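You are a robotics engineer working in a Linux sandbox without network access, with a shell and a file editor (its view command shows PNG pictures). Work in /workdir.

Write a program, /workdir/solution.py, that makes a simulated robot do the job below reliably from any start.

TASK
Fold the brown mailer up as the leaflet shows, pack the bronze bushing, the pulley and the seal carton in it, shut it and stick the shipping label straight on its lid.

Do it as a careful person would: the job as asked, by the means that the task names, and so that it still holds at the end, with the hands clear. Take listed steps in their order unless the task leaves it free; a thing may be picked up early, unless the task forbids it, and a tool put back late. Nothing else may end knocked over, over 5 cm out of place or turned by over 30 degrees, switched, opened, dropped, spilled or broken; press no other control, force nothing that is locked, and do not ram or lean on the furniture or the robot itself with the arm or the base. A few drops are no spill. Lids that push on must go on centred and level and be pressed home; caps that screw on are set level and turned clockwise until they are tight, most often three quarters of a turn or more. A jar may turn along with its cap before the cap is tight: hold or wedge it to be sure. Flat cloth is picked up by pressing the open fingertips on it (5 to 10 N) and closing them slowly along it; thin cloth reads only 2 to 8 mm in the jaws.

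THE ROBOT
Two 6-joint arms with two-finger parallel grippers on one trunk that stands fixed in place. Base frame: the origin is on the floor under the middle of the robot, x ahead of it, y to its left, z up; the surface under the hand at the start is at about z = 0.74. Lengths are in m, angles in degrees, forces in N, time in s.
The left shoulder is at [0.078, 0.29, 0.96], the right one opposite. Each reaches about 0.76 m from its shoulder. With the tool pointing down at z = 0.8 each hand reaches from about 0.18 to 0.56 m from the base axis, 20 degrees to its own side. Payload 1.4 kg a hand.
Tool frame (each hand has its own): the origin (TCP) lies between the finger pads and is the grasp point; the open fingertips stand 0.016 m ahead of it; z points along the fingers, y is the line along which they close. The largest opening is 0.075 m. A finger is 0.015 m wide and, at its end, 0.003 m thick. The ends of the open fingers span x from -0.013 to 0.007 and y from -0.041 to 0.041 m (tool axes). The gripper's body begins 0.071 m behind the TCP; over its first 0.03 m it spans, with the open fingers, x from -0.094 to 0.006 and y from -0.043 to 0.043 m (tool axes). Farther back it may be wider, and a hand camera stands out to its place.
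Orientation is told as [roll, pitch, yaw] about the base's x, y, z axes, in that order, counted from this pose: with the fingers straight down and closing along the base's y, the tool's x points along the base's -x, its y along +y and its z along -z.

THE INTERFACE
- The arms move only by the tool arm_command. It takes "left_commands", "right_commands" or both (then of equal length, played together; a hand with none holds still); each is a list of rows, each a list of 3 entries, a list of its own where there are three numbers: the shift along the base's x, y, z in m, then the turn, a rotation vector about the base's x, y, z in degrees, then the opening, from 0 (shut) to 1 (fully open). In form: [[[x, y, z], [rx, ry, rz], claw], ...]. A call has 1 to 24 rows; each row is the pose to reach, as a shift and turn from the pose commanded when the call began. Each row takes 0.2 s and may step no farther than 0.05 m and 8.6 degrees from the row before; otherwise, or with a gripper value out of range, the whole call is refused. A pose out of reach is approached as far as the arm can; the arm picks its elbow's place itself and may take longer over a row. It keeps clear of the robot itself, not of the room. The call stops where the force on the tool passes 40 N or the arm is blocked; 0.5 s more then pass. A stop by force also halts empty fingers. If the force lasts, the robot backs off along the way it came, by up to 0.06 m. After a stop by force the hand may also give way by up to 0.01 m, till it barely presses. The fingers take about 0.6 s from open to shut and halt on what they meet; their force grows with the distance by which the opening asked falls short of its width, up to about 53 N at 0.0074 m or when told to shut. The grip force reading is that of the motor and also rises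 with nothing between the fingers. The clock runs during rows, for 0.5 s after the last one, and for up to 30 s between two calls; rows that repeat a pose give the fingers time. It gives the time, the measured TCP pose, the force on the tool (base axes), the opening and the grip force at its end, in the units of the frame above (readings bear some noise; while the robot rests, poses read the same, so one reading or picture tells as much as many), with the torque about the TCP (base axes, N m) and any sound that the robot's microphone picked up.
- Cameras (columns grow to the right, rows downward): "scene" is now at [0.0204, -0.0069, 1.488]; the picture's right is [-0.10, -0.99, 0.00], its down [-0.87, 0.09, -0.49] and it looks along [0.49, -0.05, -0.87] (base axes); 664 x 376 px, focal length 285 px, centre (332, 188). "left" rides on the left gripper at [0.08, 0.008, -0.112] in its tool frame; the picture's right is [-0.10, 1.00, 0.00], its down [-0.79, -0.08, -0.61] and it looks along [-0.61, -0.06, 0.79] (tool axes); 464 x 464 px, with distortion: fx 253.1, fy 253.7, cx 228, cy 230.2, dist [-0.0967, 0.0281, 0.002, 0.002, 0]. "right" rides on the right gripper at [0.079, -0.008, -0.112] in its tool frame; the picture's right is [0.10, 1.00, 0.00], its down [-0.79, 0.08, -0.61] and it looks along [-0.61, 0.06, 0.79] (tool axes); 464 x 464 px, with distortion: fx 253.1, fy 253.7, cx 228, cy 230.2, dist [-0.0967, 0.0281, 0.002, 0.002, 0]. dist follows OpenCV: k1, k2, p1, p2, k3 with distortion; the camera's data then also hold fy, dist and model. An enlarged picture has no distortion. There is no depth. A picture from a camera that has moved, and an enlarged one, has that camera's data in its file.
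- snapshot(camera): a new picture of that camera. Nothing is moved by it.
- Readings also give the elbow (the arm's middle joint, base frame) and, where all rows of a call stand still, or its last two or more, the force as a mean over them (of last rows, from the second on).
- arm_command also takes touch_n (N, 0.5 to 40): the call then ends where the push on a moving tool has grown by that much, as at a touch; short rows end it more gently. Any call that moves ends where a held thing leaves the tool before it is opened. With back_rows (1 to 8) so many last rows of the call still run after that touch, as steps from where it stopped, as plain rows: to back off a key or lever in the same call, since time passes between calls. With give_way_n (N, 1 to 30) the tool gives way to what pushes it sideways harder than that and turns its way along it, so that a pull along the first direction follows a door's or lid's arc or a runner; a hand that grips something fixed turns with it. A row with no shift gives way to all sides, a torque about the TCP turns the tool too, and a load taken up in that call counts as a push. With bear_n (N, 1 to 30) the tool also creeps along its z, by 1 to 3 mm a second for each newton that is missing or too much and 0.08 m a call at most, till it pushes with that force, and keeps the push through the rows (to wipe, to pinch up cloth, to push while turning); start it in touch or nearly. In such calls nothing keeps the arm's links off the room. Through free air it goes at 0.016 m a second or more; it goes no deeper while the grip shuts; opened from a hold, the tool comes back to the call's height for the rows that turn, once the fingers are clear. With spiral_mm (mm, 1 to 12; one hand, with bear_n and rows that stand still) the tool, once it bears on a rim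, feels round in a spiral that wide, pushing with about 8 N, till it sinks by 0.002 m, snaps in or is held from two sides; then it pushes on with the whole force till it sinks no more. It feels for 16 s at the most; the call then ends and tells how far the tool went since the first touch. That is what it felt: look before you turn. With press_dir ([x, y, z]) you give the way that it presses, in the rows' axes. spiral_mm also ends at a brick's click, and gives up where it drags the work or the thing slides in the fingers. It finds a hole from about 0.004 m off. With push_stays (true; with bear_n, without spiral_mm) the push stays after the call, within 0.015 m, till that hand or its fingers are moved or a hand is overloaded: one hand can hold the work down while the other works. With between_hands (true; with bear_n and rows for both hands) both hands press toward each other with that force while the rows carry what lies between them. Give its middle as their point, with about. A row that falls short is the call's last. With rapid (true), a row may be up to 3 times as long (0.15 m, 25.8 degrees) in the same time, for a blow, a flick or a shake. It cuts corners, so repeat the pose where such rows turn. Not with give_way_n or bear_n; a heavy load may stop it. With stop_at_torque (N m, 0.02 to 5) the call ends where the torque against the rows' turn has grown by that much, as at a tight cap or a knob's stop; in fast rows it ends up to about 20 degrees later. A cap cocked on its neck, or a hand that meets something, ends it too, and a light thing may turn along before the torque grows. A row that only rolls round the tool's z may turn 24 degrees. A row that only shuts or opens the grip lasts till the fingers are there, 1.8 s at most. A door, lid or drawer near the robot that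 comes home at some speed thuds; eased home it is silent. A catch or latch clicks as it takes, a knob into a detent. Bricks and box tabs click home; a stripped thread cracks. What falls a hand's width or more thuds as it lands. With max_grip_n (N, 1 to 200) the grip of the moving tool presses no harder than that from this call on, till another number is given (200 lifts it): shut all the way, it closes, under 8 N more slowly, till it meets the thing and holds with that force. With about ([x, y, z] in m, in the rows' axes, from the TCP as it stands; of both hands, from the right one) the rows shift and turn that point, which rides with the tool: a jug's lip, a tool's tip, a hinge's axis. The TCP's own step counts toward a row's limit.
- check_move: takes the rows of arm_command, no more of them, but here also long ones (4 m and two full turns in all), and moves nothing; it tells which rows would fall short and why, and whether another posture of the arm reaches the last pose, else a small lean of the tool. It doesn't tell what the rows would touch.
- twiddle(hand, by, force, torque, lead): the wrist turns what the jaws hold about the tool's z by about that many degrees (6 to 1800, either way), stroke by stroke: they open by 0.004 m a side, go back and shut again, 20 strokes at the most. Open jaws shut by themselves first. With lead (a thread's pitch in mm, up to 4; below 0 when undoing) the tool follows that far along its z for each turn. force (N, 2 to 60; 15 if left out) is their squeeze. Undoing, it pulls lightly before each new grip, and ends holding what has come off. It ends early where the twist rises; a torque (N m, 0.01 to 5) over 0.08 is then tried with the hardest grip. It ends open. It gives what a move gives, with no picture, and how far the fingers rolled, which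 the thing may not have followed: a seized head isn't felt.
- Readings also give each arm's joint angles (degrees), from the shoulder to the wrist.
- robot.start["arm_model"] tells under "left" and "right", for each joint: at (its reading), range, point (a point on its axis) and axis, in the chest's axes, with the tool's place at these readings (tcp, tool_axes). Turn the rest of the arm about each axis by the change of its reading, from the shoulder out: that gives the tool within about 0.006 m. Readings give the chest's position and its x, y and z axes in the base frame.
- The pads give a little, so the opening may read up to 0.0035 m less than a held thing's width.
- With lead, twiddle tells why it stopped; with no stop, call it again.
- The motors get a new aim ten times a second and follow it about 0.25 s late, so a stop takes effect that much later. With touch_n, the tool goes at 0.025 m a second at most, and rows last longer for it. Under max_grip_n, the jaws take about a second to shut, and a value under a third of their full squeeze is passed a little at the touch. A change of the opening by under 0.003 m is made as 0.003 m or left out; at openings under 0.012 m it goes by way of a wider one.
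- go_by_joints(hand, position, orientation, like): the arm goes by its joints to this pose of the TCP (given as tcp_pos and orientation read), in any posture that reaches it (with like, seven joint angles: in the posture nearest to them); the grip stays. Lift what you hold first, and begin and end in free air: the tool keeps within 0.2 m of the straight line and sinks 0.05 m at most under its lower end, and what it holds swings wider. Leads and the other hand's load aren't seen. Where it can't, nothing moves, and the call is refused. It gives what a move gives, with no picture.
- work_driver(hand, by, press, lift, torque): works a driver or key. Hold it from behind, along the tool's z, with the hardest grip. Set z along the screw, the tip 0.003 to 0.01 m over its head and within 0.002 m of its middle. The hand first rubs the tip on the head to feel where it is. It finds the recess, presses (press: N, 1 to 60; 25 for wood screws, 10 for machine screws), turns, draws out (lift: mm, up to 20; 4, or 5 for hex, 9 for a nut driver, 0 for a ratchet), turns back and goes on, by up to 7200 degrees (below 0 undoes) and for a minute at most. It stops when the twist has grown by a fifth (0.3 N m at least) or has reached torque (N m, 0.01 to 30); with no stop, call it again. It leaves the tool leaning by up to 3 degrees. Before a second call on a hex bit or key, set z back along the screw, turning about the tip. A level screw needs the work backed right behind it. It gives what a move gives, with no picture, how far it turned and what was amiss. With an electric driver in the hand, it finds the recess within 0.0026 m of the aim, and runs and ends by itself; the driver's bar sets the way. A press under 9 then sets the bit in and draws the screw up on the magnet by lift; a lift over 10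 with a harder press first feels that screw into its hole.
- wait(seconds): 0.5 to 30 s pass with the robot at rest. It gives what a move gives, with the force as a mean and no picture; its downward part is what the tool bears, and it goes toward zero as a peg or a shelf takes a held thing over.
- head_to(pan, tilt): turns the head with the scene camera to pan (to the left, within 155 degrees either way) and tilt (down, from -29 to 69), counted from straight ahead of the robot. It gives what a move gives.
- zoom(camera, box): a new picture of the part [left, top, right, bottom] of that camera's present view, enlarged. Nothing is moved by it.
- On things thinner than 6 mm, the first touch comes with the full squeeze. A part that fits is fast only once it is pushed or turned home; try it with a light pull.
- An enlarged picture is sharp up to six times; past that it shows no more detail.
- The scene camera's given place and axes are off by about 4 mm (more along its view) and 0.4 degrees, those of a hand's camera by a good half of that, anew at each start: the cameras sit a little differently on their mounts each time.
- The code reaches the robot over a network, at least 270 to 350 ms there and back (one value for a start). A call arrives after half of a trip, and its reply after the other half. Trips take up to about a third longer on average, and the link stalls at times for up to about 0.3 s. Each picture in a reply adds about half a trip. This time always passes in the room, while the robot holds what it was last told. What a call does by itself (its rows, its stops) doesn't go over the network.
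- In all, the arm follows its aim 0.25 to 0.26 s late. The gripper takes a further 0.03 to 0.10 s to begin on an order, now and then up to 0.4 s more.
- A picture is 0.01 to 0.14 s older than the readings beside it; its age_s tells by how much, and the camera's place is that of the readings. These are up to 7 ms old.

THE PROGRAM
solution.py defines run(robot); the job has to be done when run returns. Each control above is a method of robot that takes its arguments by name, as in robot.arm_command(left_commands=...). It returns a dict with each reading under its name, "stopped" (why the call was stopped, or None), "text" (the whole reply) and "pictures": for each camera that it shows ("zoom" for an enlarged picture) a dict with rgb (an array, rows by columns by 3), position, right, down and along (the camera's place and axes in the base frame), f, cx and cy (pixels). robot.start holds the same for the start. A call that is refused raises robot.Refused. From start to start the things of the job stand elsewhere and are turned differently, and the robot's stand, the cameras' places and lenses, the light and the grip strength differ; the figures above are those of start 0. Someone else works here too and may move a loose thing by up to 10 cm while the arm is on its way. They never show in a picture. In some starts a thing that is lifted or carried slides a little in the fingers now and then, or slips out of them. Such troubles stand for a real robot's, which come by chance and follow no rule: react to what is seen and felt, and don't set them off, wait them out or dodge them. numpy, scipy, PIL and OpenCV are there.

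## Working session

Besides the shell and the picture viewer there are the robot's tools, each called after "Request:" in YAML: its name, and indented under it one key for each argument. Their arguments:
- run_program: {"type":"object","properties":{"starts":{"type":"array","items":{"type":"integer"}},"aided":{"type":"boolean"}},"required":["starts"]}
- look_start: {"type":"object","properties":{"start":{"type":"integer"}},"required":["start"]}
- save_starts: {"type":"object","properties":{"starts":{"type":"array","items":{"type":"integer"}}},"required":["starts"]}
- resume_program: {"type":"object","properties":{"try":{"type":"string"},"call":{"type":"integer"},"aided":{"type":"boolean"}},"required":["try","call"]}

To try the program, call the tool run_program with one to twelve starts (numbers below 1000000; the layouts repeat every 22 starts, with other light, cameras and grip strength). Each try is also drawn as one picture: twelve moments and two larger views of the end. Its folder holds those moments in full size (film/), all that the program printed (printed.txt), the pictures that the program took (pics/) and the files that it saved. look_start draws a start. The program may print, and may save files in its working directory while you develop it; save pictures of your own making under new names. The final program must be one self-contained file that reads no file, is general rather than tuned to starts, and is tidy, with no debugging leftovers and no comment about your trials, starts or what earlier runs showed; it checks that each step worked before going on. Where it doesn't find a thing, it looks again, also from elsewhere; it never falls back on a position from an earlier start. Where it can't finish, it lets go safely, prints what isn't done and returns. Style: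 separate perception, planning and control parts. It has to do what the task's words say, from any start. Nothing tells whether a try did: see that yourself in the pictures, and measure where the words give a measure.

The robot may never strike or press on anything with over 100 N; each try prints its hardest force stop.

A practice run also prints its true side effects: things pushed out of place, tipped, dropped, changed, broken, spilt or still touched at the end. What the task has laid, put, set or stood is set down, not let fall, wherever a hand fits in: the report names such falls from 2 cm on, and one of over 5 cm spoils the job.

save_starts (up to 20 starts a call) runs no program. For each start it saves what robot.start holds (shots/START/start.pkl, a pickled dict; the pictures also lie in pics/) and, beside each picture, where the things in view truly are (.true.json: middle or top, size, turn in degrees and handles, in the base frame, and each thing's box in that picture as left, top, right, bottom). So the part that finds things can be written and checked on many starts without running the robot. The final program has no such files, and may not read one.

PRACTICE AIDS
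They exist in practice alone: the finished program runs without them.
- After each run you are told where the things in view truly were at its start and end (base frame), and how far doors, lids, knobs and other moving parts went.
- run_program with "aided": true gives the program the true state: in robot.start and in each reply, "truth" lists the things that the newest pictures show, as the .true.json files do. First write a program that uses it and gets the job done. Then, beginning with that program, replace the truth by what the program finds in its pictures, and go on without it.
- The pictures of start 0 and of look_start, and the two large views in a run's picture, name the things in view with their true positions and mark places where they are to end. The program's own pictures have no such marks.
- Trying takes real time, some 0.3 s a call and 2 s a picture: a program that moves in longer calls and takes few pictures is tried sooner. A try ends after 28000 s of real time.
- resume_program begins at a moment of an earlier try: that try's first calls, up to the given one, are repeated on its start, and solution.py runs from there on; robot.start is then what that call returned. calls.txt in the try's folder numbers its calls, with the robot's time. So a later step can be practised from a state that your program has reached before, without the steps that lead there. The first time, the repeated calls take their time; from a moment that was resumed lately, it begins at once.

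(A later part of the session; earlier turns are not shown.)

```bash
cd /workdir && cat src/37_shape.py src/50_rig.py src/55_eyes.py
```

```text
def card_evidence(view, colours):
    """A picture that is 1 on card, lit or shaded, -1 on the table and 0 on all else."""
    gap = max(colours.yellow - colours.table_yellow, 0.06)
    yellow = np.clip((view.yellow - colours.yellow + gap / 2) / (gap / 4), -1, 1)
    bright = np.clip((view.light - colours.light + 0.25) / 0.1, 0, 1)
    warm = cv2.erode((view.warmth > colours.warmth - 0.24).astype(np.uint8), np.ones((3, 3)))
    return (warm * np.minimum(yellow + bright, 1)).astype(np.float32)


CORNER_PANEL = np.concatenate([[number] * len(panel.outline) for number, panel in enumerate(PANELS.values())])
CORNER_POINT = np.vstack([np.c_[panel.outline, np.full(len(panel.outline), CARD / 2)] for panel in PANELS.values()])
CORNER_SPLITS = np.flatnonzero(np.diff(CORNER_PANEL)) + 1


def corners_of(mailer):
    return np.einsum("nij,nj->ni", mailer.rotations[CORNER_PANEL], CORNER_POINT) + mailer.shifts[CORNER_PANEL]


def silhouette(mailer, camera):
    mask = np.zeros((camera.height, camera.width), np.uint8)
    polygons = np.split(np.round(16 * camera.project(corners_of(mailer))).astype(np.int32), CORNER_SPLITS)
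    for polygon in polygons:
        cv2.fillPoly(mask, [polygon], 1, shift=4)
    cv2.polylines(mask, polygons, True, 1, max(1, round(0.7 * CARD * camera.scale_at(mailer.origin))), shift=4)
    return mask


ACROSS_FLUTES = np.abs(EDGE_NORMAL[:, 1]) > 0.7


def flutes_seen(mailer, view, camera):
    """How many samples of the edges that are cut across the flutes show their dashes, less those that do not."""
    panels = EDGE_PANEL[ACROSS_FLUTES]
    rotations = mailer.rotations[panels]
    points = np.einsum("nij,nj->ni", rotations, EDGE_POINT[ACROSS_FLUTES]) + mailer.shifts[panels]
    outward = np.einsum("nij,nj->ni", rotations, EDGE_NORMAL[ACROSS_FLUTES])
    to_eye = camera.position - points
    seen = (outward * to_eye).sum(1) > 0.4 * np.linalg.norm(to_eye, axis=1)
    seen[seen] = mailer.first_hit(camera.position, points[seen], panels[seen])[1] > 0.997
    along = np.cross(outward, rotations[:, :, 2])[seen, None] * np.linspace(-3.2 * MM, 3.2 * MM, 5)[:, None]
    pixels = camera.project(points[seen, None] + along)
    on_card = (read(view.warmth, pixels).mean(1) > 0.1) & camera.shows(pixels).all(1)
    return np.clip(read(view.light, pixels).std(1) / 0.06 - 0.6, -0.6, 1) @ on_card


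def shape_moves():
    """The changes of the state that a search tries: of the place, of one crease, of a crease against the next."""
    basis = np.eye(ANGLES.stop)
    folds = dict(zip(CREASES, basis[ANGLES] * DEG))
    moves = [basis[0] * 0.7 * MM, basis[1] * 0.7 * MM, basis[5] * 0.25 * DEG] + list(folds.values())
    return moves + [folds[panel.parent] - folds[name] for name, panel in PANELS.items()
                    if panel.parent in folds and panel.axis @ PANELS[panel.parent].axis > 0.5]


SHAPE_MOVES = shape_moves()


class ShapeSearch:
    """Seeks the mailer's place and folds by its silhouette."""

    def __init__(self, belief, view):
        self.belief, self.view, self.camera = belief, view, belief.camera(view)[0]
        self.evidence = card_evidence(view, belief.colours[view.name])
        self.pixel_area = (self.camera.scale_at(belief.mean[:3]) * MM) ** -2
        self.expected, self.spread = belief.mean[:ANGLES.stop], belief.spread()[:ANGLES.stop]
        self.moves = [move for move in SHAPE_MOVES if (self.spread[ANGLES][move[ANGLES] != 0] > 4.5 * DEG).all()]

    def score(self, state):
        """The area of card that a state explains (square mm), less costs for what is unlikely."""
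        mailer = self.belief.mailer(state)
        explained = cv2.sumElems(self.evidence * silhouette(mailer, self.camera))[0] * self.pixel_area
        sunk = np.maximum(TABLE_Z - corners_of(mailer)[:, 2], 0).max() / MM
        return explained - 60 * np.log1p(((state - self.expected) / self.spread) ** 2).sum() - 20 * sunk

    def climb(self, state, sizes=(30, 12, 5, 2)):
        best = self.score(state)
        for size in sizes:
            for _ in range(3):
                before = best
                for move in self.moves:
                    for step in (size * move, -size * move):
                        while (score := self.score(state + step)) > best:
                            state, best = state + step, score
                if best < before + 20:
                    break
        return best, state

    def polished(self, state):
        """The state with each doubtful crease where its cut edge shows best."""
        for move in [move for move in self.moves if move[ANGLES].any()] * 2:
            options = [state + size * move for size in np.arange(-27, 28, 1.5)]
            state = max(options, key=lambda option: self.score(option) + 15 * flutes_seen(self.belief.mailer(option), self.view, self.camera))
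        return state

    def relocated(self, state, reach=0.14):
        """The same shape at the place and yaw where it fits best."""
        options, pad = [], int(reach * self.camera.scale_at(state[:3]))
        evidence = np.pad(self.evidence, pad)
        for swing in range(-40, 41, 8):
            turned = state.copy()
            turned[5] += swing * DEG
            scores = cv2.matchTemplate(evidence, silhouette(self.belief.mailer(turned), self.camera).astype(np.float32), cv2.TM_CCORR)
            shift = np.array(cv2.minMaxLoc(scores)[3]) - pad
            turned[:3] = self.camera.back_project(self.camera.project(state[:3]) + shift, TABLE_Z)
            options.append((self.score(turned), turned))
        return max(options, key=lambda option: option[0])[1]

    def misfit(self, state):
        """The area (square mm) of the larger patches in which a state and the picture disagree."""
        mask = silhouette(self.belief.mailer(state), self.camera)
        card = cv2.GaussianBlur(self.evidence, (0, 0), 1.5)
        count, pieces = cv2.connectedComponents((card > 0.4).astype(np.uint8))
        shares = np.bincount(pieces[mask > 0], minlength=count) / np.maximum(np.bincount(pieces.ravel()), 1)
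        wrong = np.where(mask > 0, card < -0.4, (pieces > 0) & (shares[pieces] > 0.2))
        side = int(5 / np.sqrt(self.pixel_area)) + 1
        return cv2.morphologyEx(wrong.astype(np.uint8), cv2.MORPH_OPEN, np.ones((side, side))).sum() * self.pixel_area

    def best(self, earlier):
        """The best state near the expected one and near an earlier one, or else wherever the mailer has gone."""
        options = [self.climb(self.expected), self.climb(earlier)]
        state = max(options, key=lambda option: option[0])[1]
        if self.misfit(state) > 400:
            options += [self.climb(self.relocated(start), (12, 5, 30, 12, 5, 2)) for start in (self.expected, earlier)]
        return max(options, key=lambda option: option[0])[1]


# ======================================================================================
# Control: moving the fingertips to true poses with soft arms
# ======================================================================================

NO_PUSH = np.zeros(3)
ROWS_PER_CALL = 24


class Stopped(Failure):
    """The robot ended a move early."""


def row_of(stop):
    """The number of the row in which a call was stopped."""
    found = re.search(r"row (\d+)", stop)
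    return int(found[1]) if found else 1


class Aim(NamedTuple):
    """A waypoint of the fingertips' middle. What is None stays as it was; a push must be repeated."""
    tip: np.ndarray = None
    axes: np.ndarray = None
    width: float = None
    push: np.ndarray = NO_PUSH


class Row(NamedTuple):
    """One step of an arm: the joint readings wanted and the command that brings them about."""
    wanted: np.ndarray
    command: np.ndarray
    width: float
    push: np.ndarray
    sliding: np.ndarray  # which way each joint last slid, -1 to 1


class Arm:
    def __init__(self, hand, belief, reply):
        self.hand, self.chain, self.belief = hand, CHAINS[hand], belief
        self.read(reply)
        self.row = Row(self.joints, self.joints, min(self.width, JAW_SPAN), NO_PUSH, np.zeros(6))

    def read(self, reply):
        self.joints = np.delete(reply[self.hand + "_joint angles"], 2) * DEG
        self.width = reply[self.hand + "_gripper_width"]
        self.force = np.array(reply[self.hand + "_contact_force"])

    def stay_here(self):
        self.row = Row(self.joints, self.joints, self.row.width, NO_PUSH, np.zeros(6))

    def errors(self, joints, push):
        """True joint angles less those read, while the fingertips push with a force."""
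        bending = self.belief.mean[FLEX[self.hand]] * self.chain.push_torques(joints, push)
        return self.belief.joint_errors(self.hand, joints) - bending

    def pose_at(self, joints, push=NO_PUSH):
        tip, axes = self.chain.tip(joints + self.errors(joints, push))
        return tip + self.belief.mean[BASE_SHIFT[self.hand]], axes

    def pose(self):
        """Where the fingertips are."""
        return self.pose_at(self.joints, self.row.push)

    def aim(self):
        """Where the fingertips were last sent."""
        return Aim(*self.pose_at(self.row.wanted, self.row.push), self.row.width, self.row.push)

    def postures(self, tips, axes):
        """About the joint readings for many poses at once."""
        return self.chain.solve(tips - self.belief.mean[BASE_SHIFT[self.hand]], axes) - self.belief.mean[OFFSETS[self.hand]]

    def joints_for(self, tip, axes, push=NO_PUSH):
        """The joint readings at which the fingertips truly have a pose, or None."""
        true = self.chain.solve(tip - self.belief.mean[BASE_SHIFT[self.hand]], axes)
        if np.isnan(true).any():
            return None
        joints = true - self.errors(true - self.errors(true, push), push)
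        return joints if self.chain.margin(joints) > 0 else None

    def balls(self, joints=None, width=None):
        """The room that the arm takes up, now or at other readings."""
        joints, width = self.joints if joints is None else joints, self.width if width is None else width
        return self.chain.balls(joints + self.errors(joints, NO_PUSH), width) + np.r_[self.belief.mean[BASE_SHIFT[self.hand]], 0]

    def row_after(self, last, wanted, width, push):
        sliding = np.clip(last.sliding + (wanted - last.wanted) / (0.25 * DEG), -1, 1)
        command = wanted + sliding * self.chain.friction(wanted) + self.chain.push_torques(wanted, push) / SERVO_STIFFNESS
        return Row(wanted, command, width, push, sliding)

    def line(self, last, start, end, count):
        """Rows along a straight line between two aims."""
        rows, swing = [], log_rot(end.axes @ start.axes.T)
        for share in np.arange(1, count + 1) / count:
            tip, push = start.tip + share * (end.tip - start.tip), start.push + share * (end.push - start.push)
            wanted = self.joints_for(tip, exp_rot(share * swing) @ start.axes, push)
            if wanted is None:
                raise Failure(f"the {self.hand} hand cannot reach {np.round(tip, 3)}")
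            last = self.row_after(last, wanted, start.width + share * (end.width - start.width), push)
            rows.append(last)
        return rows

    def sweep(self, last, wanted, width):
        """Rows along a straight line of the joints."""
        first, count = last, int(np.abs(wanted - last.wanted).max() / (6 * DEG)) + 1
        rows = []
        for share in np.arange(1, count + 1) / count:
            last = self.row_after(last, first.wanted + share * (wanted - first.wanted), width, NO_PUSH)
            rows.append(last)
        return rows

    def miss(self):
        """From the fingertips to their aim, along the tool's axes."""
        tip, axes = self.pose()
        return (self.aim().tip - tip) @ axes

    def correction(self):
        """A row that takes out, with the wrist, what the sticking of the joints has left across the tool."""
        row, change = self.row, np.zeros(6)
        slopes = self.chain.tip_slopes(self.joints)[3:5] @ self.pose()[1][:, :2]
        change[3:5] = np.linalg.solve(slopes @ slopes.T + 1e-4 * np.eye(2), slopes @ self.miss()[:2])
        moved = np.abs(change) > 0.15 * DEG
        onward = moved & (change * row.sliding > 0)
        command = np.where(onward, row.command + change, row.command)
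        command = np.where(moved & ~onward, self.joints + change + np.sign(change) * self.chain.friction(self.joints), command)
        return row._replace(command=command, sliding=np.where(moved, np.sign(change), row.sliding))

    def step_between(self, first, second):
        """The shift and turn (degrees) of the commanded TCP from one row to another."""
        (start, start_axes), (end, end_axes) = (self.chain.forward(row.command)[:2] for row in (first, second))
        return end - start, log_rot(end_axes @ start_axes.T) / DEG


class Rig:
    """The robot's controls, in true poses."""

    def __init__(self, robot, belief):
        self.robot = robot
        self.arms = {hand: Arm(hand, belief, robot.start) for hand in HANDS}
        self.clicks = 0

    def take(self, reply):
        for arm in self.arms.values():
            arm.read(reply)
        self.clicks += "click" in str(reply.get("heard"))
        return reply

    def play(self, rows, hold=0, may_slip=0, **options):
        """Run rows for one or both hands, then rest for some more."""
        count = max(map(len, rows.values())) + hold
        rows = {hand: self.led(hand_rows + hand_rows[-1:] * (count - len(hand_rows))) for hand, hand_rows in rows.items()}
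        steps = self.shortened([self.arms[hand] for hand in rows], zip(*rows.values()))
        while steps:
            part, steps = steps[:ROWS_PER_CALL], steps[ROWS_PER_CALL:]
            reply = self.send(dict(zip(rows, zip(*part))), options)
            trouble = reply["stopped"] or next((f"{key}: {reply[key]}" for key in reply if "reach" in key), None)
            if trouble:
                left = dict(zip(rows, map(list, zip(*part[min(row_of(trouble), len(part)) - 1:] + steps))))
                left = {hand: left.get(hand, [arm.row]) for hand, arm in self.arms.items()}
                for hand in HANDS if reply["stopped"] else rows:
                    self.arms[hand].stay_here()
                if may_slip and "held thing left" in trouble:
                    return self.play(left, 1, may_slip - 1, **options)
                raise Stopped(trouble)
        return reply

    def send(self, rows, options):
        commands = {
            hand + "_commands": [
                [*(v.tolist() for v in self.arms[hand].step_between(self.arms[hand].row, row)), float(np.clip(row.width / JAW_SPAN, 0, 1))]
                for row in hand_rows
            ]
            for hand, hand_rows in rows.items()
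        }
        reply = self.take(self.robot.arm_command(**commands, **options))
        for hand, hand_rows in rows.items():
            self.arms[hand].row = hand_rows[-1]
        return reply

    @staticmethod
    def led(rows):
        """The same rows with the slow wrist joints commanded a little early."""
        return [a._replace(command=a.command + WRIST_DELAY * (b.wanted - a.wanted)) for a, b in zip(rows, rows[1:] + rows[-1:])]

    @staticmethod
    def shortened(arms, steps):
        """The same steps, with those divided that are longer than the robot allows."""
        result, last = [], [arm.row for arm in arms]
        for step in steps:
            sizes = [arm.step_between(a, b) for arm, a, b in zip(arms, last, step)]
            count = 1 + int(max(max(np.linalg.norm(shift) / 0.046, np.linalg.norm(swing) / 8.0) for shift, swing in sizes))
            for share in np.arange(1, count + 1) / count:
                result.append([b._replace(command=a.command + share * (b.command - a.command)) for a, b in zip(last, step)])
            last = step
        return result

    def move_together(self, paths, step=20 * MM, spin=5.0, hold=0, **options):
        """Lead the hands through equally many aims, in straight lines of at most step and spin a row."""
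        starts = {hand: self.arms[hand].aim() for hand in paths}
        rows = {hand: [self.arms[hand].row] for hand in paths}
        for aims in zip(*paths.values()):
            ends, count = {}, 1
            for (hand, start), aim in zip(starts.items(), aims):
                end = ends[hand] = Aim(*(old if new is None else new for old, new in zip(start, aim)))
                count = max(count, np.linalg.norm(end.tip - start.tip) / step, np.linalg.norm(end.push - start.push) / 4,
                            np.linalg.norm(log_rot(end.axes @ start.axes.T)) / DEG / spin)
            for hand in paths:
                rows[hand] += self.arms[hand].line(rows[hand][-1], starts[hand], ends[hand], int(np.ceil(count - 0.01)))
            starts = ends
        return self.play({hand: rows[hand][1:] for hand in paths}, hold, **options)

    def move(self, hand, *aims, **options):
        return self.move_together({hand: aims}, **options)

    def approach(self, hand, aim):
        """Go to an aim next to something, slowly at the last, and settle there."""
        way = aim.tip - self.arms[hand].aim().tip
        if np.linalg.norm(way) > 0.02:
            self.move(hand, aim._replace(tip=aim.tip - 0.015 * unit(way)))
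        self.move(hand, aim, step=5 * MM, hold=2)
        self.settle(hand)

    def swing(self, goals, hold=0):
        """Take hands through free air to far-off aims, joint by joint."""
        rows = {}
        for hand, aim in goals.items():
            arm = self.arms[hand]
            wanted = arm.joints_for(aim.tip, aim.axes)
            if wanted is None:
                raise Failure(f"the {hand} hand cannot reach {np.round(aim.tip, 3)}")
            rows[hand] = arm.sweep(arm.row, wanted, arm.row.width if aim.width is None else aim.width)
        self.play(rows, hold)

    def settle(self, *hands, within=1.2 * MM, tries=3):
        """Work hands that hang free closer to their aims."""
        for _ in range(tries):
            arms = [self.arms[hand] for hand in hands]
            rows = {arm.hand: [arm.correction()] for arm in arms if np.linalg.norm(arm.miss()[:2]) > within}
            if not rows:
                return
            self.play(rows, hold=1)

    def view(self, name, box=None):
        """A new picture of a camera, or of a part of its field."""
        if box is None:
            picture = self.robot.snapshot(camera=name)["pictures"][name]
        else:
            picture = self.robot.zoom(camera=name, box=[int(round(side)) for side in box])["pictures"]["zoom"]
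        return View(name, picture, {hand: arm.joints for hand, arm in self.arms.items()},
                    {hand: arm.width for hand, arm in self.arms.items()})

    def turn_head(self, pan, tilt):
        self.take(self.robot.head_to(pan=pan, tilt=tilt))


# ======================================================================================
# Perception in action: taking the pictures that the estimate needs
# ======================================================================================


class Eyes:
    def __init__(self, rig, belief):
        self.rig, self.belief = rig, belief
        self.overview = None

    def survey(self, pan=0.0, tilt=56.0):
        self.rig.turn_head(pan, tilt)
        self.overview = self.rig.view("scene")
        return self.overview

    def close_view(self, place, radius):
        """An enlarged picture of the scene round a place."""
        camera = self.belief.camera(self.overview)[0]
        size = np.array([camera.width, camera.height])
        half = min(camera.picture["f"] * radius / np.linalg.norm(place - camera.position), camera.height / 2)
        middle = np.clip(camera.project(place), half, size - half)
        return self.rig.view("scene", np.r_[middle - half, middle + half])

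    def update(self, views, start=None, reaches=(8, 5, 3, 2)):
        """Take views into the estimate if the mailer's edges fit them. Returns the share that fitted."""
        mean, cov, matches = fit_edges(self.belief, views, start, reaches)
        if match_share(matches) > 0.6:
            self.belief.mean, self.belief.cov = mean, cov
        return match_share(matches)

    def find_flat_blank(self, near):
        view = self.close_view(near, 0.27)
        _, centre, yaw = search_flat_blank(self.belief, view)
        self.belief.expect_place(0.02, 5, centre, yaw)
        return self.update([view]) > 0.6

    def calibrate_with(self, hand):
        view = self.rig.view(hand)
        return self.update([view], align_hand_view(self.belief, view), (5, 3, 2)) > 0.6
```

```bash
cd /workdir && cat src/60_plans.py src/62_strokes.py src/70_steps.py dev/wrap.py dev/mk.py dev/dry.py
```

```text
# ======================================================================================
# Planning
# ======================================================================================


def rest_aim(hand, width=0.0):
    """Out of the scene camera's way."""
    side = CHAINS[hand].side
    return Aim(np.array([0.26, 0.50 * side, 0.96]), turn(UP, 20 * side) @ DOWN, width)


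def ready_aim(hand, width=0.0):
    return Aim(np.array([0.30, 0.32 * CHAINS[hand].side, 0.95]), DOWN, width)


def leaning(toward, lean, camera_side):
    """Axes of a tool whose wrist leans from the vertical toward a level direction."""
    level = unit([toward[0], toward[1], 0])
    return turn(np.cross(UP, level), lean) @ tool_axes(-UP, unit([camera_side[0], camera_side[1], 0]))


def free_sweep(arm, start, end, other_balls):
    """Whether an arm keeps off the other one and off whatever may stand on the table between two postures."""
    for joints in np.linspace(start, end, 8):
        balls = arm.chain.balls(joints, 0.0)
        floor = TABLE_Z + np.where(balls[:, 1] < -0.04, 0.11, 0.05)
        if (balls[:, 2] - balls[:, 3] < floor).any() or balls[:, 0].max() > 0.64 or gap_between(balls, other_balls) < 0.05:
            return False
    return True


def calibration_aims(arm, other_arm, mailer, count):
    """Poses from which a hand's camera sees the flat blank, with the joints set as differently as may be."""
    random, options = np.random.default_rng(0), []
    other_balls = other_arm.chain.balls(other_arm.joints, other_arm.width)
    for _ in range(400):
        axes = leaning(random.normal(size=2), random.uniform(0, 55), random.normal(size=2))
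        gaze = axes @ [-0.61, 0, 0.79]
        tip = mailer.at(0, 25, 0) - random.uniform(0.22, 0.36) * gaze + axes @ (FINGERTIP - HAND_CAMERA)
        joints = arm.joints_for(tip, axes) if gaze[2] < -0.6 and tip[2] > TABLE_Z + 0.06 else None
        if joints is not None and arm.chain.margin(joints) > 8 and free_sweep(arm, arm.joints, joints, other_balls):
            options.append((joints, Aim(tip, axes)))
    visited, aims = [arm.joints], []
    while options and len(aims) < count:
        novelty = [min(np.linalg.norm((joints - seen) * [1, 1, 1, 1, 1.5, 0.5]) for seen in visited) for joints, _ in options]
        joints, aim = options.pop(int(np.argmax(novelty)))
        if free_sweep(arm, visited[-1], joints, other_balls):
            visited.append(joints)
            aims.append(aim)
    return aims


TURNING_POINT = np.array([0.0, 35.0, 0.0])  # the middle of the flat blank's outline, in mm


def drag_paths(aims, shift, swing, force):
    """Aims with which two fingertips pressed on the card turn it about their middle and shift it."""
    middle = np.mean([aim.tip for aim in aims.values()], axis=0)
    shares = np.linspace(0, 1, max(3, int(abs(swing) / 10) + 2))
    paths = {}
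    for hand, aim in aims.items():
        tips = np.array([middle + share * shift + turn(UP, share * swing) @ (aim.tip - middle) for share in shares])
        drags = np.gradient(tips, axis=0)
        drags = 0.55 * force * drags / np.maximum(np.linalg.norm(drags, axis=1), 2 * MM)[:, None]
        paths[hand] = [
            Aim(tip, turn(UP, share * swing) @ aim.axes, 0.0, drag - force * UP)
            for share, tip, drag in zip(shares, tips, drags)
        ]
    return paths


def drag_grips(pivot, shift, swing):
    """Where and how the two fingertips are set on the flat blank for a drag."""
    across = turn(UP, -swing / 2) @ [0, 0.1, 0]
    aims = {"left": Aim(pivot + across, DOWN), "right": Aim(pivot - across, DOWN)}
    for hand, path in drag_paths(aims, shift, swing, 0.0).items():
        to_base = CHAINS[hand].base - np.array([aim.tip for aim in path])
        lean = np.interp(np.linalg.norm(to_base, axis=1).max(), [0.40, 0.62], [12, 42])
        aims[hand] = Aim(aims[hand].tip, turn(UP, -swing / 2) @ leaning(to_base.mean(0), lean, to_base.mean(0)), 0.0)
    return aims


class Touch(NamedTuple):
    """A waypoint of a stroke of the shut fingertips, which leaves the tool's attitude to the planner."""
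    place: np.ndarray
    mailers: list  # the shapes that the mailer may have by then
    toward: np.ndarray = NO_PUSH  # the way in which the fingertips face the card
    force: float = 0.0
    back: float = 0.0  # how far the tool is drawn back along its length
    attitudes: np.ndarray = None  # the only tool axes allowed


def sample_attitudes(count=110, steepest=72):
    """Tool axes spread evenly over all leans and rolls."""
    leans = np.degrees(np.arccos(np.linspace(1, cos(steepest), count)))
    return np.array([
        leaning((cos(137.5 * n), sin(137.5 * n)), lean, (cos(roll), sin(roll)))
        for n, lean in enumerate(leans) for roll in range(0, 360, 18)
    ])


ATTITUDES = sample_attitudes()
NEARBY_TURNS = Rotation.from_rotvec(np.random.default_rng(0).normal(0, 5 * DEG, (200, 3))).as_matrix()


def tips_for(touch, axes):
    """The fingertips' middle when their leading corner is at a touch's place."""
    lead = np.tanh(3 * touch.toward @ axes)
    corner = np.stack([1.5 + 5.5 * lead[..., 0], 3 * lead[..., 1], np.full(lead.shape[:-1], touch.back / MM)], -1) * MM
    return touch.place - (axes @ corner[..., None])[..., 0]


def shortfall(room, scale):
    """A cost that grows with the room that is missing, at the worst place and at all of them."""
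    missing = (np.minimum(room, 0) / scale) ** 2
    return 0.7 * missing.max(-1) + 0.3 * missing.sum(-1)


def padded(balls):
    """Balls of an arm, grown by their share of the gap that the two arms keep."""
    return np.concatenate([balls[..., :3], balls[..., 3:] + np.minimum(balls[..., 3:], 0.02)], -1)


def room_to_body(balls):
    """How far balls keep from the plate on which the arms stand."""
    return np.maximum(balls[..., 0] - 0.18, balls[..., 2] - 0.895) - balls[..., 3]


def strain(chain, joints, push):
    """The cost of a push: the soft joints have to be commanded far beyond their posture."""
    bend = chain.push_torques(joints, push) / SERVO_STIFFNESS
    commanded = chain.balls(joints + bend, 0.0)[:-12]
    return ((np.linalg.norm(bend) / (15 * DEG)) ** 2 + shortfall(room_to_body(commanded) + 10 * MM, 3 * MM)
            + (max(4 - chain.margin(joints + bend), 0) / 1.5) ** 2)


class Planner:
    """Finds attitudes and ways that keep an arm within its reach and off everything that it is not to touch."""

    def __init__(self, arms):
        self.arms = arms
        self.things = np.array([[0.0, 0.0, 0.0, 0.0]])  # balls that fill what stands on the table

    def costs(self, hand, tips, axes, width, mailers, others=None):
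        """How bad poses are (under 1: good, over 20: unfit), and their joint readings."""
        arm = self.arms[hand]
        others = self.arms[other(hand)].balls() if others is None else others
        joints = arm.postures(tips, axes)
        margins = arm.chain.margin(joints)
        costs, fit = np.full(len(tips), np.inf), margins > 3
        if not fit.any():
            return costs, joints
        shape = hand_balls(width)
        spare = np.clip(0.12 * (-shape[:, 2] - 4 * MM), 0, 8 * MM)
        costs[fit] = (np.maximum(14 - margins[fit], 0) / 4) ** 2 + 0.5 * (1 + axes[fit, 2, 2])
        balls, links = carried(shape, tips[fit], axes[fit]), arm.chain.link_balls(joints[fit])
        numbers = np.flatnonzero(fit)

        def add(cost):
            """Add to the costs, and drop the poses that have become hopeless."""
            nonlocal numbers, balls, links
            costs[numbers] += cost
            keep = costs[numbers] < 40 + 2 * costs[numbers].min()
            costs[numbers[~keep]] += 1000
            numbers, balls, links = numbers[keep], balls[keep], links[keep]

        def forward():
            return np.concatenate([balls, links[:, :5]], 1)

        def large():
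            return np.concatenate([balls[:, shape[:, 3] > 5 * MM], links], 1)

        add(shortfall(balls[..., 2] - balls[..., 3] - 2 * spare - TABLE_Z, 3 * MM) + shortfall(room_to_body(forward()), 4 * MM)
            + shortfall(0.69 - large()[..., 0] - large()[..., 3], 5 * MM)
            + shortfall(np.linalg.norm(links[:, 5:, :3] - balls[:, -1:, :3], axis=2) - 0.085, 5 * MM))
        rods = [ends @ np.swapaxes(axes[numbers], 1, 2) + tips[numbers, None] for ends in hand_rods(width)]
        add(np.max([shortfall(-m.pierced(*rods), 1.5 * MM) for m in mailers], 0))
        spares = np.r_[spare, [8 * MM] * 5]
        add(np.max([shortfall(m.distance(forward()[..., :3]) - forward()[..., 3] - spares, 3 * MM) for m in mailers], 0))
        add(shortfall(gaps(padded(large()), padded(others[others[:, 3] > 5 * MM])), 6 * MM))
        add(shortfall(gaps(forward(), self.things) - 12 * MM, 3 * MM))
        return costs, joints

    def stroke(self, hand, touches, others=None, start=None):
        """The worst pose's cost and the aims of the best way through the touches."""
        total, postures, history = np.zeros(1), None if start is None else start[None], []
        for touch in touches:
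            axes = ATTITUDES if touch.attitudes is None else touch.attitudes
            tips = tips_for(touch, axes)
            costs, joints = self.costs(hand, tips, axes, 0.0, touch.mailers, others)
            best = np.argsort(costs)[:min(500, (costs < 1000).sum())]
            if len(best) == 0:
                return np.inf, []
            steps = np.zeros((1, len(best))) if postures is None else cdist(postures, joints[best]) / DEG
            steps = (steps / 22) ** 2 + (np.maximum(steps - 28, 0) / 4) ** 2
            ways = total[:, None] + steps
            total, postures = ways.min(0) + costs[best], joints[best]
            history.append((axes[best], ways.argmin(0), costs[best], tips[best], touch))
        aims, worst, index = [], 0.0, total.argmin()
        for axes, before, costs, tips, touch in history[::-1]:
            aims.insert(0, Aim(tips[index], axes[index], 0.0, touch.force * touch.toward))
            worst, index = max(worst, costs[index]), before[index]
        return worst, aims

    def swept(self, hand, aims):
        """The larger balls that an arm fills on its way through aims."""
        arm = self.arms[hand]
        balls = np.vstack([arm.balls(arm.postures(aim.tip, aim.axes), aim.width) for aim in aims])
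        return balls[balls[:, 3] > 5 * MM]

    def hold(self, hand, places, force, mailers, others):
        """Cost and aim of the best way to hold the card down at one of some places while the other arm works."""
        chain, options = CHAINS[hand], []

        def rate(place, axes, count):
            tips = tips_for(Touch(place, None, -UP), axes)
            costs, joints = self.costs(hand, tips, axes, 0.0, mailers, others)
            best = np.argsort(costs)[:min(count, (costs < 1000).sum())]
            costs = costs[best] + self.costs(hand, tips[best] - 0.04 * axes[best, :, 2], axes[best], 0.0, mailers[:1])[0]
            for cost, index in zip(costs, best):
                options.append((cost + strain(chain, joints[index], -force * UP), place, Aim(tips[index], axes[index], 0.0)))
            options.sort(key=lambda option: option[0])

        for place in places:
            rate(place, ATTITUDES[ATTITUDES[:, 2, 2] < -cos(52)], 30)
        for _, place, aim in options[:4]:
            rate(place, NEARBY_TURNS @ aim.axes, 10)
        return (options[0][0], options[0][2]) if options else (np.inf, None)

    def route(self, hand, aim, mailer):
        """Aims between which the arm can swing joint by joint from where it is to another aim."""
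        arm = self.arms[hand]
        here = arm.aim()._replace(push=NO_PUSH)

        def over(point, height):
            return point._replace(tip=np.r_[point.tip[:2], max(point.tip[2], TABLE_Z + height)])

        high = ready_aim(hand, aim.width)
        routes = [[aim]]
        for height in (0.12, 0.19, 0.26):
            routes += [[over(aim, height), aim], [over(here, height), aim], [over(here, height), over(aim, height), aim]]
        routes += [[high, aim], [over(here, 0.19), high, aim], [over(here, 0.19), high, over(aim, 0.19), aim]]
        best = (np.inf, [aim])
        for route in routes:
            corners = [arm.postures(point.tip, point.axes) for point in [here] + route]
            if min(map(arm.chain.margin, corners[1:])) > 3:
                joints = np.vstack([np.linspace(a, b, 10)[1:] for a, b in zip(corners, corners[1:])])[:-1]
                tips, axes = map(np.array, zip(*map(arm.pose_at, joints)))
                cost = self.costs(hand, tips - 8 * MM * UP, axes, max(aim.width, here.width), [mailer])[0].max()
                best = min(best, (cost, route), key=lambda option: option[0])
                if cost < 1:
                    break
        return best


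# ======================================================================================
# The job, step by step
# ======================================================================================


class Job:
    def __init__(self, robot):
        self.belief = Belief()
        self.rig = Rig(robot, self.belief)
        self.eyes = Eyes(self.rig, self.belief)
        self.planner = Planner(self.rig.arms)

    @property
    def mailer(self):
        return self.belief.mailer()

    def get_bearings(self):
        self.rig.swing({hand: rest_aim(hand) for hand in HANDS})
        _, centre, _ = search_flat_blank(self.belief, self.eyes.survey())
        if not self.eyes.find_flat_blank(np.r_[centre, TABLE_Z]):
            raise Failure("the flat mailer was not found")
        for hand in HANDS:
            self.rig.swing({hand: ready_aim(hand)})
            for aim in calibration_aims(self.rig.arms[hand], self.rig.arms[other(hand)], self.mailer, 6):
                self.rig.swing({hand: aim}, hold=3)
                self.eyes.calibrate_with(hand)
            self.rig.swing({hand: ready_aim(hand)})
            self.rig.swing({hand: rest_aim(hand)})

    def press_down(self, aims, force):
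        rig = self.rig
        rig.swing({hand: aim._replace(tip=aim.tip + 0.08 * UP) for hand, aim in aims.items()})
        rig.move_together({hand: [Aim(aim.tip + 0.008 * UP)] for hand, aim in aims.items()}, hold=1)
        rig.move_together({hand: [Aim(aim.tip), Aim(push=-force * UP)] for hand, aim in aims.items()}, step=5 * MM, hold=1)

    def lift_off(self, *hands):
        arms = [self.rig.arms[hand] for hand in hands]
        self.rig.move_together({
            arm.hand: [Aim(arm.pose()[0], push=arm.row.push * UP), Aim(), Aim(arm.pose()[0] + 0.08 * UP)] for arm in arms
        })

    def place_blank(self, middle, yaw, force=8.0):
        """Drag the flat blank with two fingertips till its middle lies at a place and it has a yaw."""

        def error():
            return np.r_[middle - self.mailer.at(*TURNING_POINT)[:2], 0], wrap(yaw - self.mailer.yaw)

        def arrived():
            return np.linalg.norm(error()[0]) < 0.012 and abs(error()[1]) < 4

        for _ in range(7):
            if arrived():
                return
            shift, swing = error()
            aims = drag_grips(self.mailer.on_panel("bottom", *TURNING_POINT[:2], 1.4), shift, np.clip(1.5 * swing, -65, 65))
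            self.press_down(aims, force)
            turned = 0.0
            for _ in range(3):
                shift, swing = error()
                swing = np.clip(swing, -70 - turned, 70 - turned)
                paths = drag_paths(aims, shift, swing, force)
                self.rig.move_together(paths, step=30 * MM, spin=8, hold=1)
                aims, turned = {hand: path[-1] for hand, path in paths.items()}, turned + swing
                self.eyes.find_flat_blank(np.r_[middle, TABLE_Z])
                if arrived() or abs(turned) > 65:
                    break
            self.lift_off(*HANDS)
            self.rig.swing({hand: ready_aim(hand) for hand in HANDS})
            self.eyes.find_flat_blank(np.r_[middle, TABLE_Z])
        raise Failure("the flat mailer could not be brought into place")

    def travel(self, hand, aim):
        cost, route = self.planner.route(hand, aim, self.mailer)
        log('    route', hand, len(route), round(cost, 1))
        for point in route:
            self.rig.swing({hand: point})

    def hold_down(self, hand, aim, force):
        back = -aim.axes[:, 2]
        self.travel(hand, aim._replace(tip=aim.tip + 0.05 * back + 0.02 * UP))
        self.rig.move(hand, Aim(aim.tip + 7 * MM * UP), hold=1)
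        self.rig.move(hand, Aim(aim.tip), Aim(push=-force * UP), step=4 * MM, hold=1)

    def let_go(self, hand):
        aim = self.rig.arms[hand].aim()
        self.rig.move(hand, Aim(), Aim(aim.tip + 8 * MM * UP), Aim(aim.tip - 0.06 * aim.axes[:, 2] + 0.02 * UP))


# ---------------------------------------------------------------- development wrapper
import pickle, time, traceback, inspect
np.set_printoptions(suppress=True, precision=1, linewidth=220)
_log = open('log.txt', 'w')
def log(*a): print(*a, file=_log, flush=True)
SHORT = lambda k: ''.join(w[0] for w in k.replace('brown mailer ', '').replace('lid wing','Wing').replace('wall top','Top').replace('outer wall','Outer').replace('inner wall','Inner').split())
class Dev:
    n = 0; truth = {}; now = {}; marks = {}; views = []; job = None; last = None; npic = 0
class Proxy:
    def __init__(s, robot): s._r = robot; s.start = robot.start; s.note(robot.start)
    def note(s, r):
        Dev.last = r
        for t in r.get('truth') or []: Dev.truth[t['name']] = t
        Dev.now = {t['name'].replace('brown mailer ', ''): t['now'] for t in r.get('truth') or [] if 'now' in t}
    def __getattr__(s, name):
        def call(**kw):
            r = getattr(s._r, name)(**kw); Dev.n += 1; s.note(r)
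            ex = {k: v for k, v in r.items() if not k.startswith(('left_', 'right_', 'chest', 'head', 'truth', 'pict', 'text', 'time', 'left joints', 'right joints')) and v is not None and v != ''}
            ex = {k: v for k, v in ex.items() if not k.startswith('stopped in')}
            if ex: log('   #%d EXTRA' % Dev.n, ex)
            for line in (r.get('text') or '').split('\n'):
                if any(w in line.lower() for w in ('sound', 'click', 'thud', 'hear', 'microph', 'crack')): log('   #%d TEXT' % Dev.n, line)
            return r
        return call
def viewdata(v, rgb=True): return (v.name, {k: x for k, x in v.picture.items() if rgb or k != 'rgb'}, v.joints, v.widths)
def snapshot_state(job):
    ov = job.eyes.overview
    return pickle.dumps(dict(n=Dev.n, truth=Dev.truth, belief=job.belief.__dict__, rows={h: tuple(a.row) for h, a in job.rig.arms.items()},
        reads={h: (a.joints, a.width) for h, a in job.rig.arms.items()}, overview=ov and viewdata(ov, False),
        job={k: v for k, v in job.__dict__.items() if k not in ('belief', 'rig', 'eyes', 'planner')}, things=job.planner.things))
def restore_state(job, blob):
    d = pickle.loads(blob); Dev.n = d['n']; Dev.truth = {**d['truth'], **Dev.truth}; job.belief.__dict__.update(d['belief']); job.__dict__.update(d['job']); job.planner.things = d.get('things', job.planner.things)
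    for h, a in job.rig.arms.items(): a.row = Row(*d['rows'][h]); a.joints, a.width = d['reads'][h]
    if d['overview']:
        n, p, j, w = d['overview']; job.eyes.overview = View(n, dict(p, rgb=np.zeros((376, 664, 3), np.uint8)), j, w)
def mark(name=None):
    Dev.marks[str(Dev.n)] = snapshot_state(Dev.job)
    if name: Dev.marks[name] = Dev.marks[str(Dev.n)]; log('MARK', name, Dev.n)
_play, _view, _update = Rig.play, Rig.view, Eyes.update
def play(s, rows, hold=0, may_slip=0, **o):
    try: return _play(s, rows, hold, may_slip, **o)
    finally:
        mark()
        if getattr(Dev, 'trace', False): ang(); [show(h) for h in rows]
def view(s, name, box=None):
    v = _view(s, name, box); Dev.views.append(dict(view=viewdata(v), n=Dev.n, prior=pickle.dumps(Dev.job.belief.__dict__), truth=Dev.last.get('truth'))); Dev.npic += 1; return v
def update(s, views, *a, **k):
    r = _update(s, views, *a, **k); M = s.belief.mailer()
    Dev.views[-1]['post'] = pickle.dumps(s.belief.__dict__)
    log('  #%d pic%d %s fit %.2f' % (Dev.n, Dev.npic - 1, views[0].name, r), M.origin[:2] * 1e3, '%.1f' % M.yaw, {SHORT(k): round(v) for k, v in M.angles.items() if abs(v) > 1}); return r
Rig.play, Rig.view, Eyes.update = play, view, update
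def show(h, tag=''):
    a = Dev.job.rig.arms[h]; M = Dev.job.mailer; p = a.pose()[0]
    log('    ', tag, h[0], 'tip', M.axes.T @ (p - M.origin) * 1e3, 'lag', M.axes.T @ (a.aim().tip - p) * 1e3, 'F', M.axes.T @ a.force, 'w %.1f' % (a.width * 1e3))
def ang(tag=''):
    m = Dev.truth.get('brown mailer')
    if m: log('  #%d' % Dev.n, tag, m['centre'], m['yaw'], m['tilt'], {SHORT(k): round(v) for k, v in sorted(Dev.now.items()) if abs(v) > 1})
def peek(x=0, y=20, z=40, r=0.2): return Dev.job.eyes.close_view(Dev.job.mailer.at(x, y, z), r)
def run(robot):
    if 'left_tcp_pos' not in robot.start: robot.start.update({k: v for k, v in pickle.load(open('/workdir/shots/0/start.pkl', 'rb')).items() if k != 'truth'})
    job = Dev.job = Job(Proxy(robot)); t = time.time()
    if 'RESUME' in globals(): restore_state(job, RESUME)
    try: exp(job)
    except Exception:
        log(traceback.format_exc()[-900:]); ang('failed'); peek()
    finally:
        pickle.dump(Dev.views, open('views.pkl', 'wb')); pickle.dump(Dev.marks, open('marks.pkl', 'wb')); log('calls', Dev.n, 'real %.0f s' % (time.time() - t))
"python3 dev/mk.py exp.py [RUN MARK]: builds solution.py for an experiment"
import sys,glob,pickle
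def source(exp): return ''.join(open(f).read() for f in sorted(glob.glob('/workdir/src/*.py')))+open('/workdir/dev/wrap.py').read()+open('/workdir/dev/x.py').read()+open(exp).read()
def blob(run,mark):
    d=(glob.glob('/workdir/runs/%s_*'%run)+glob.glob('/workdir/runs/%s'%run))[0]; return d,pickle.load(open(d+'/marks.pkl','rb'))[mark]
if __name__=='__main__':
    s=source(sys.argv[1])
    if len(sys.argv)>2:
        d,b=blob(*sys.argv[2:4]); s+='\nRESUME='+repr(b)+'\n'; print(d.split('/')[-1],'call',pickle.loads(b)['n'])
    compile(s,'solution.py','exec'); open('/workdir/solution.py','w').write(s)
"python3 dev/dry.py exp.py RUN MARK : reach/clearance check with an ideal robot"
import sys,os; sys.path.insert(0,'/workdir/dev'); import mk,pickle,numpy as np
sys.argv[1]=os.path.abspath(sys.argv[1]); os.chdir('/workdir/tmp')
src=mk.source(sys.argv[1]); exec(compile(src,'solution.py','exec'))
log=print
st=pickle.load(open('/workdir/shots/5/start.pkl','rb'))
class R:
    start=st
job=Dev.job=Job(R()); restore_state(job,mk.blob(*sys.argv[2:4])[1])
def play(s,rows,hold=0,**o):
    n=max(map(len,rows.values())); gap=1; mar=99; low=9
    for k in range(n):
        for h,r in rows.items(): a=s.arms[h]; a.row=r[min(k,len(r)-1)]; a.joints=a.row.wanted; a.width=a.row.width; mar=min(mar,a.chain.margin(a.joints))
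        B={h:a.chain.balls(a.joints+a.errors(a.joints,NO_PUSH),a.width)+np.r_[a.belief.mean[BASE_SHIFT[h]],0] for h,a in s.arms.items()}
        gap=min(gap,gap_between(*B.values())); low=min([low]+[(B[h][66:,2]-B[h][66:,3]).min()-TABLE_Z for h in rows])
    Dev.n+=1
    if gap<0.04 or mar<6 or low<0.015: print('   !',Dev.n,list(rows),n,'rows gap %.0f margin %.0f low %.0f'%(gap*1e3,mar,low*1e3),[a.joints/DEG for h,a in s.arms.items() if h in rows])
    return {}
Rig.play=play; Rig.settle=lambda *a,**k:None; Rig.turn_head=lambda *a:None
peek=ang=show=mark=lambda *a,**k:None
for n in ('update','close_view','survey','find_flat_blank'): setattr(Eyes,n,lambda *a,**k:1)
Rig.view=lambda *a,**k:None
DRY=True
exp(job); print('ok',Dev.n)
```

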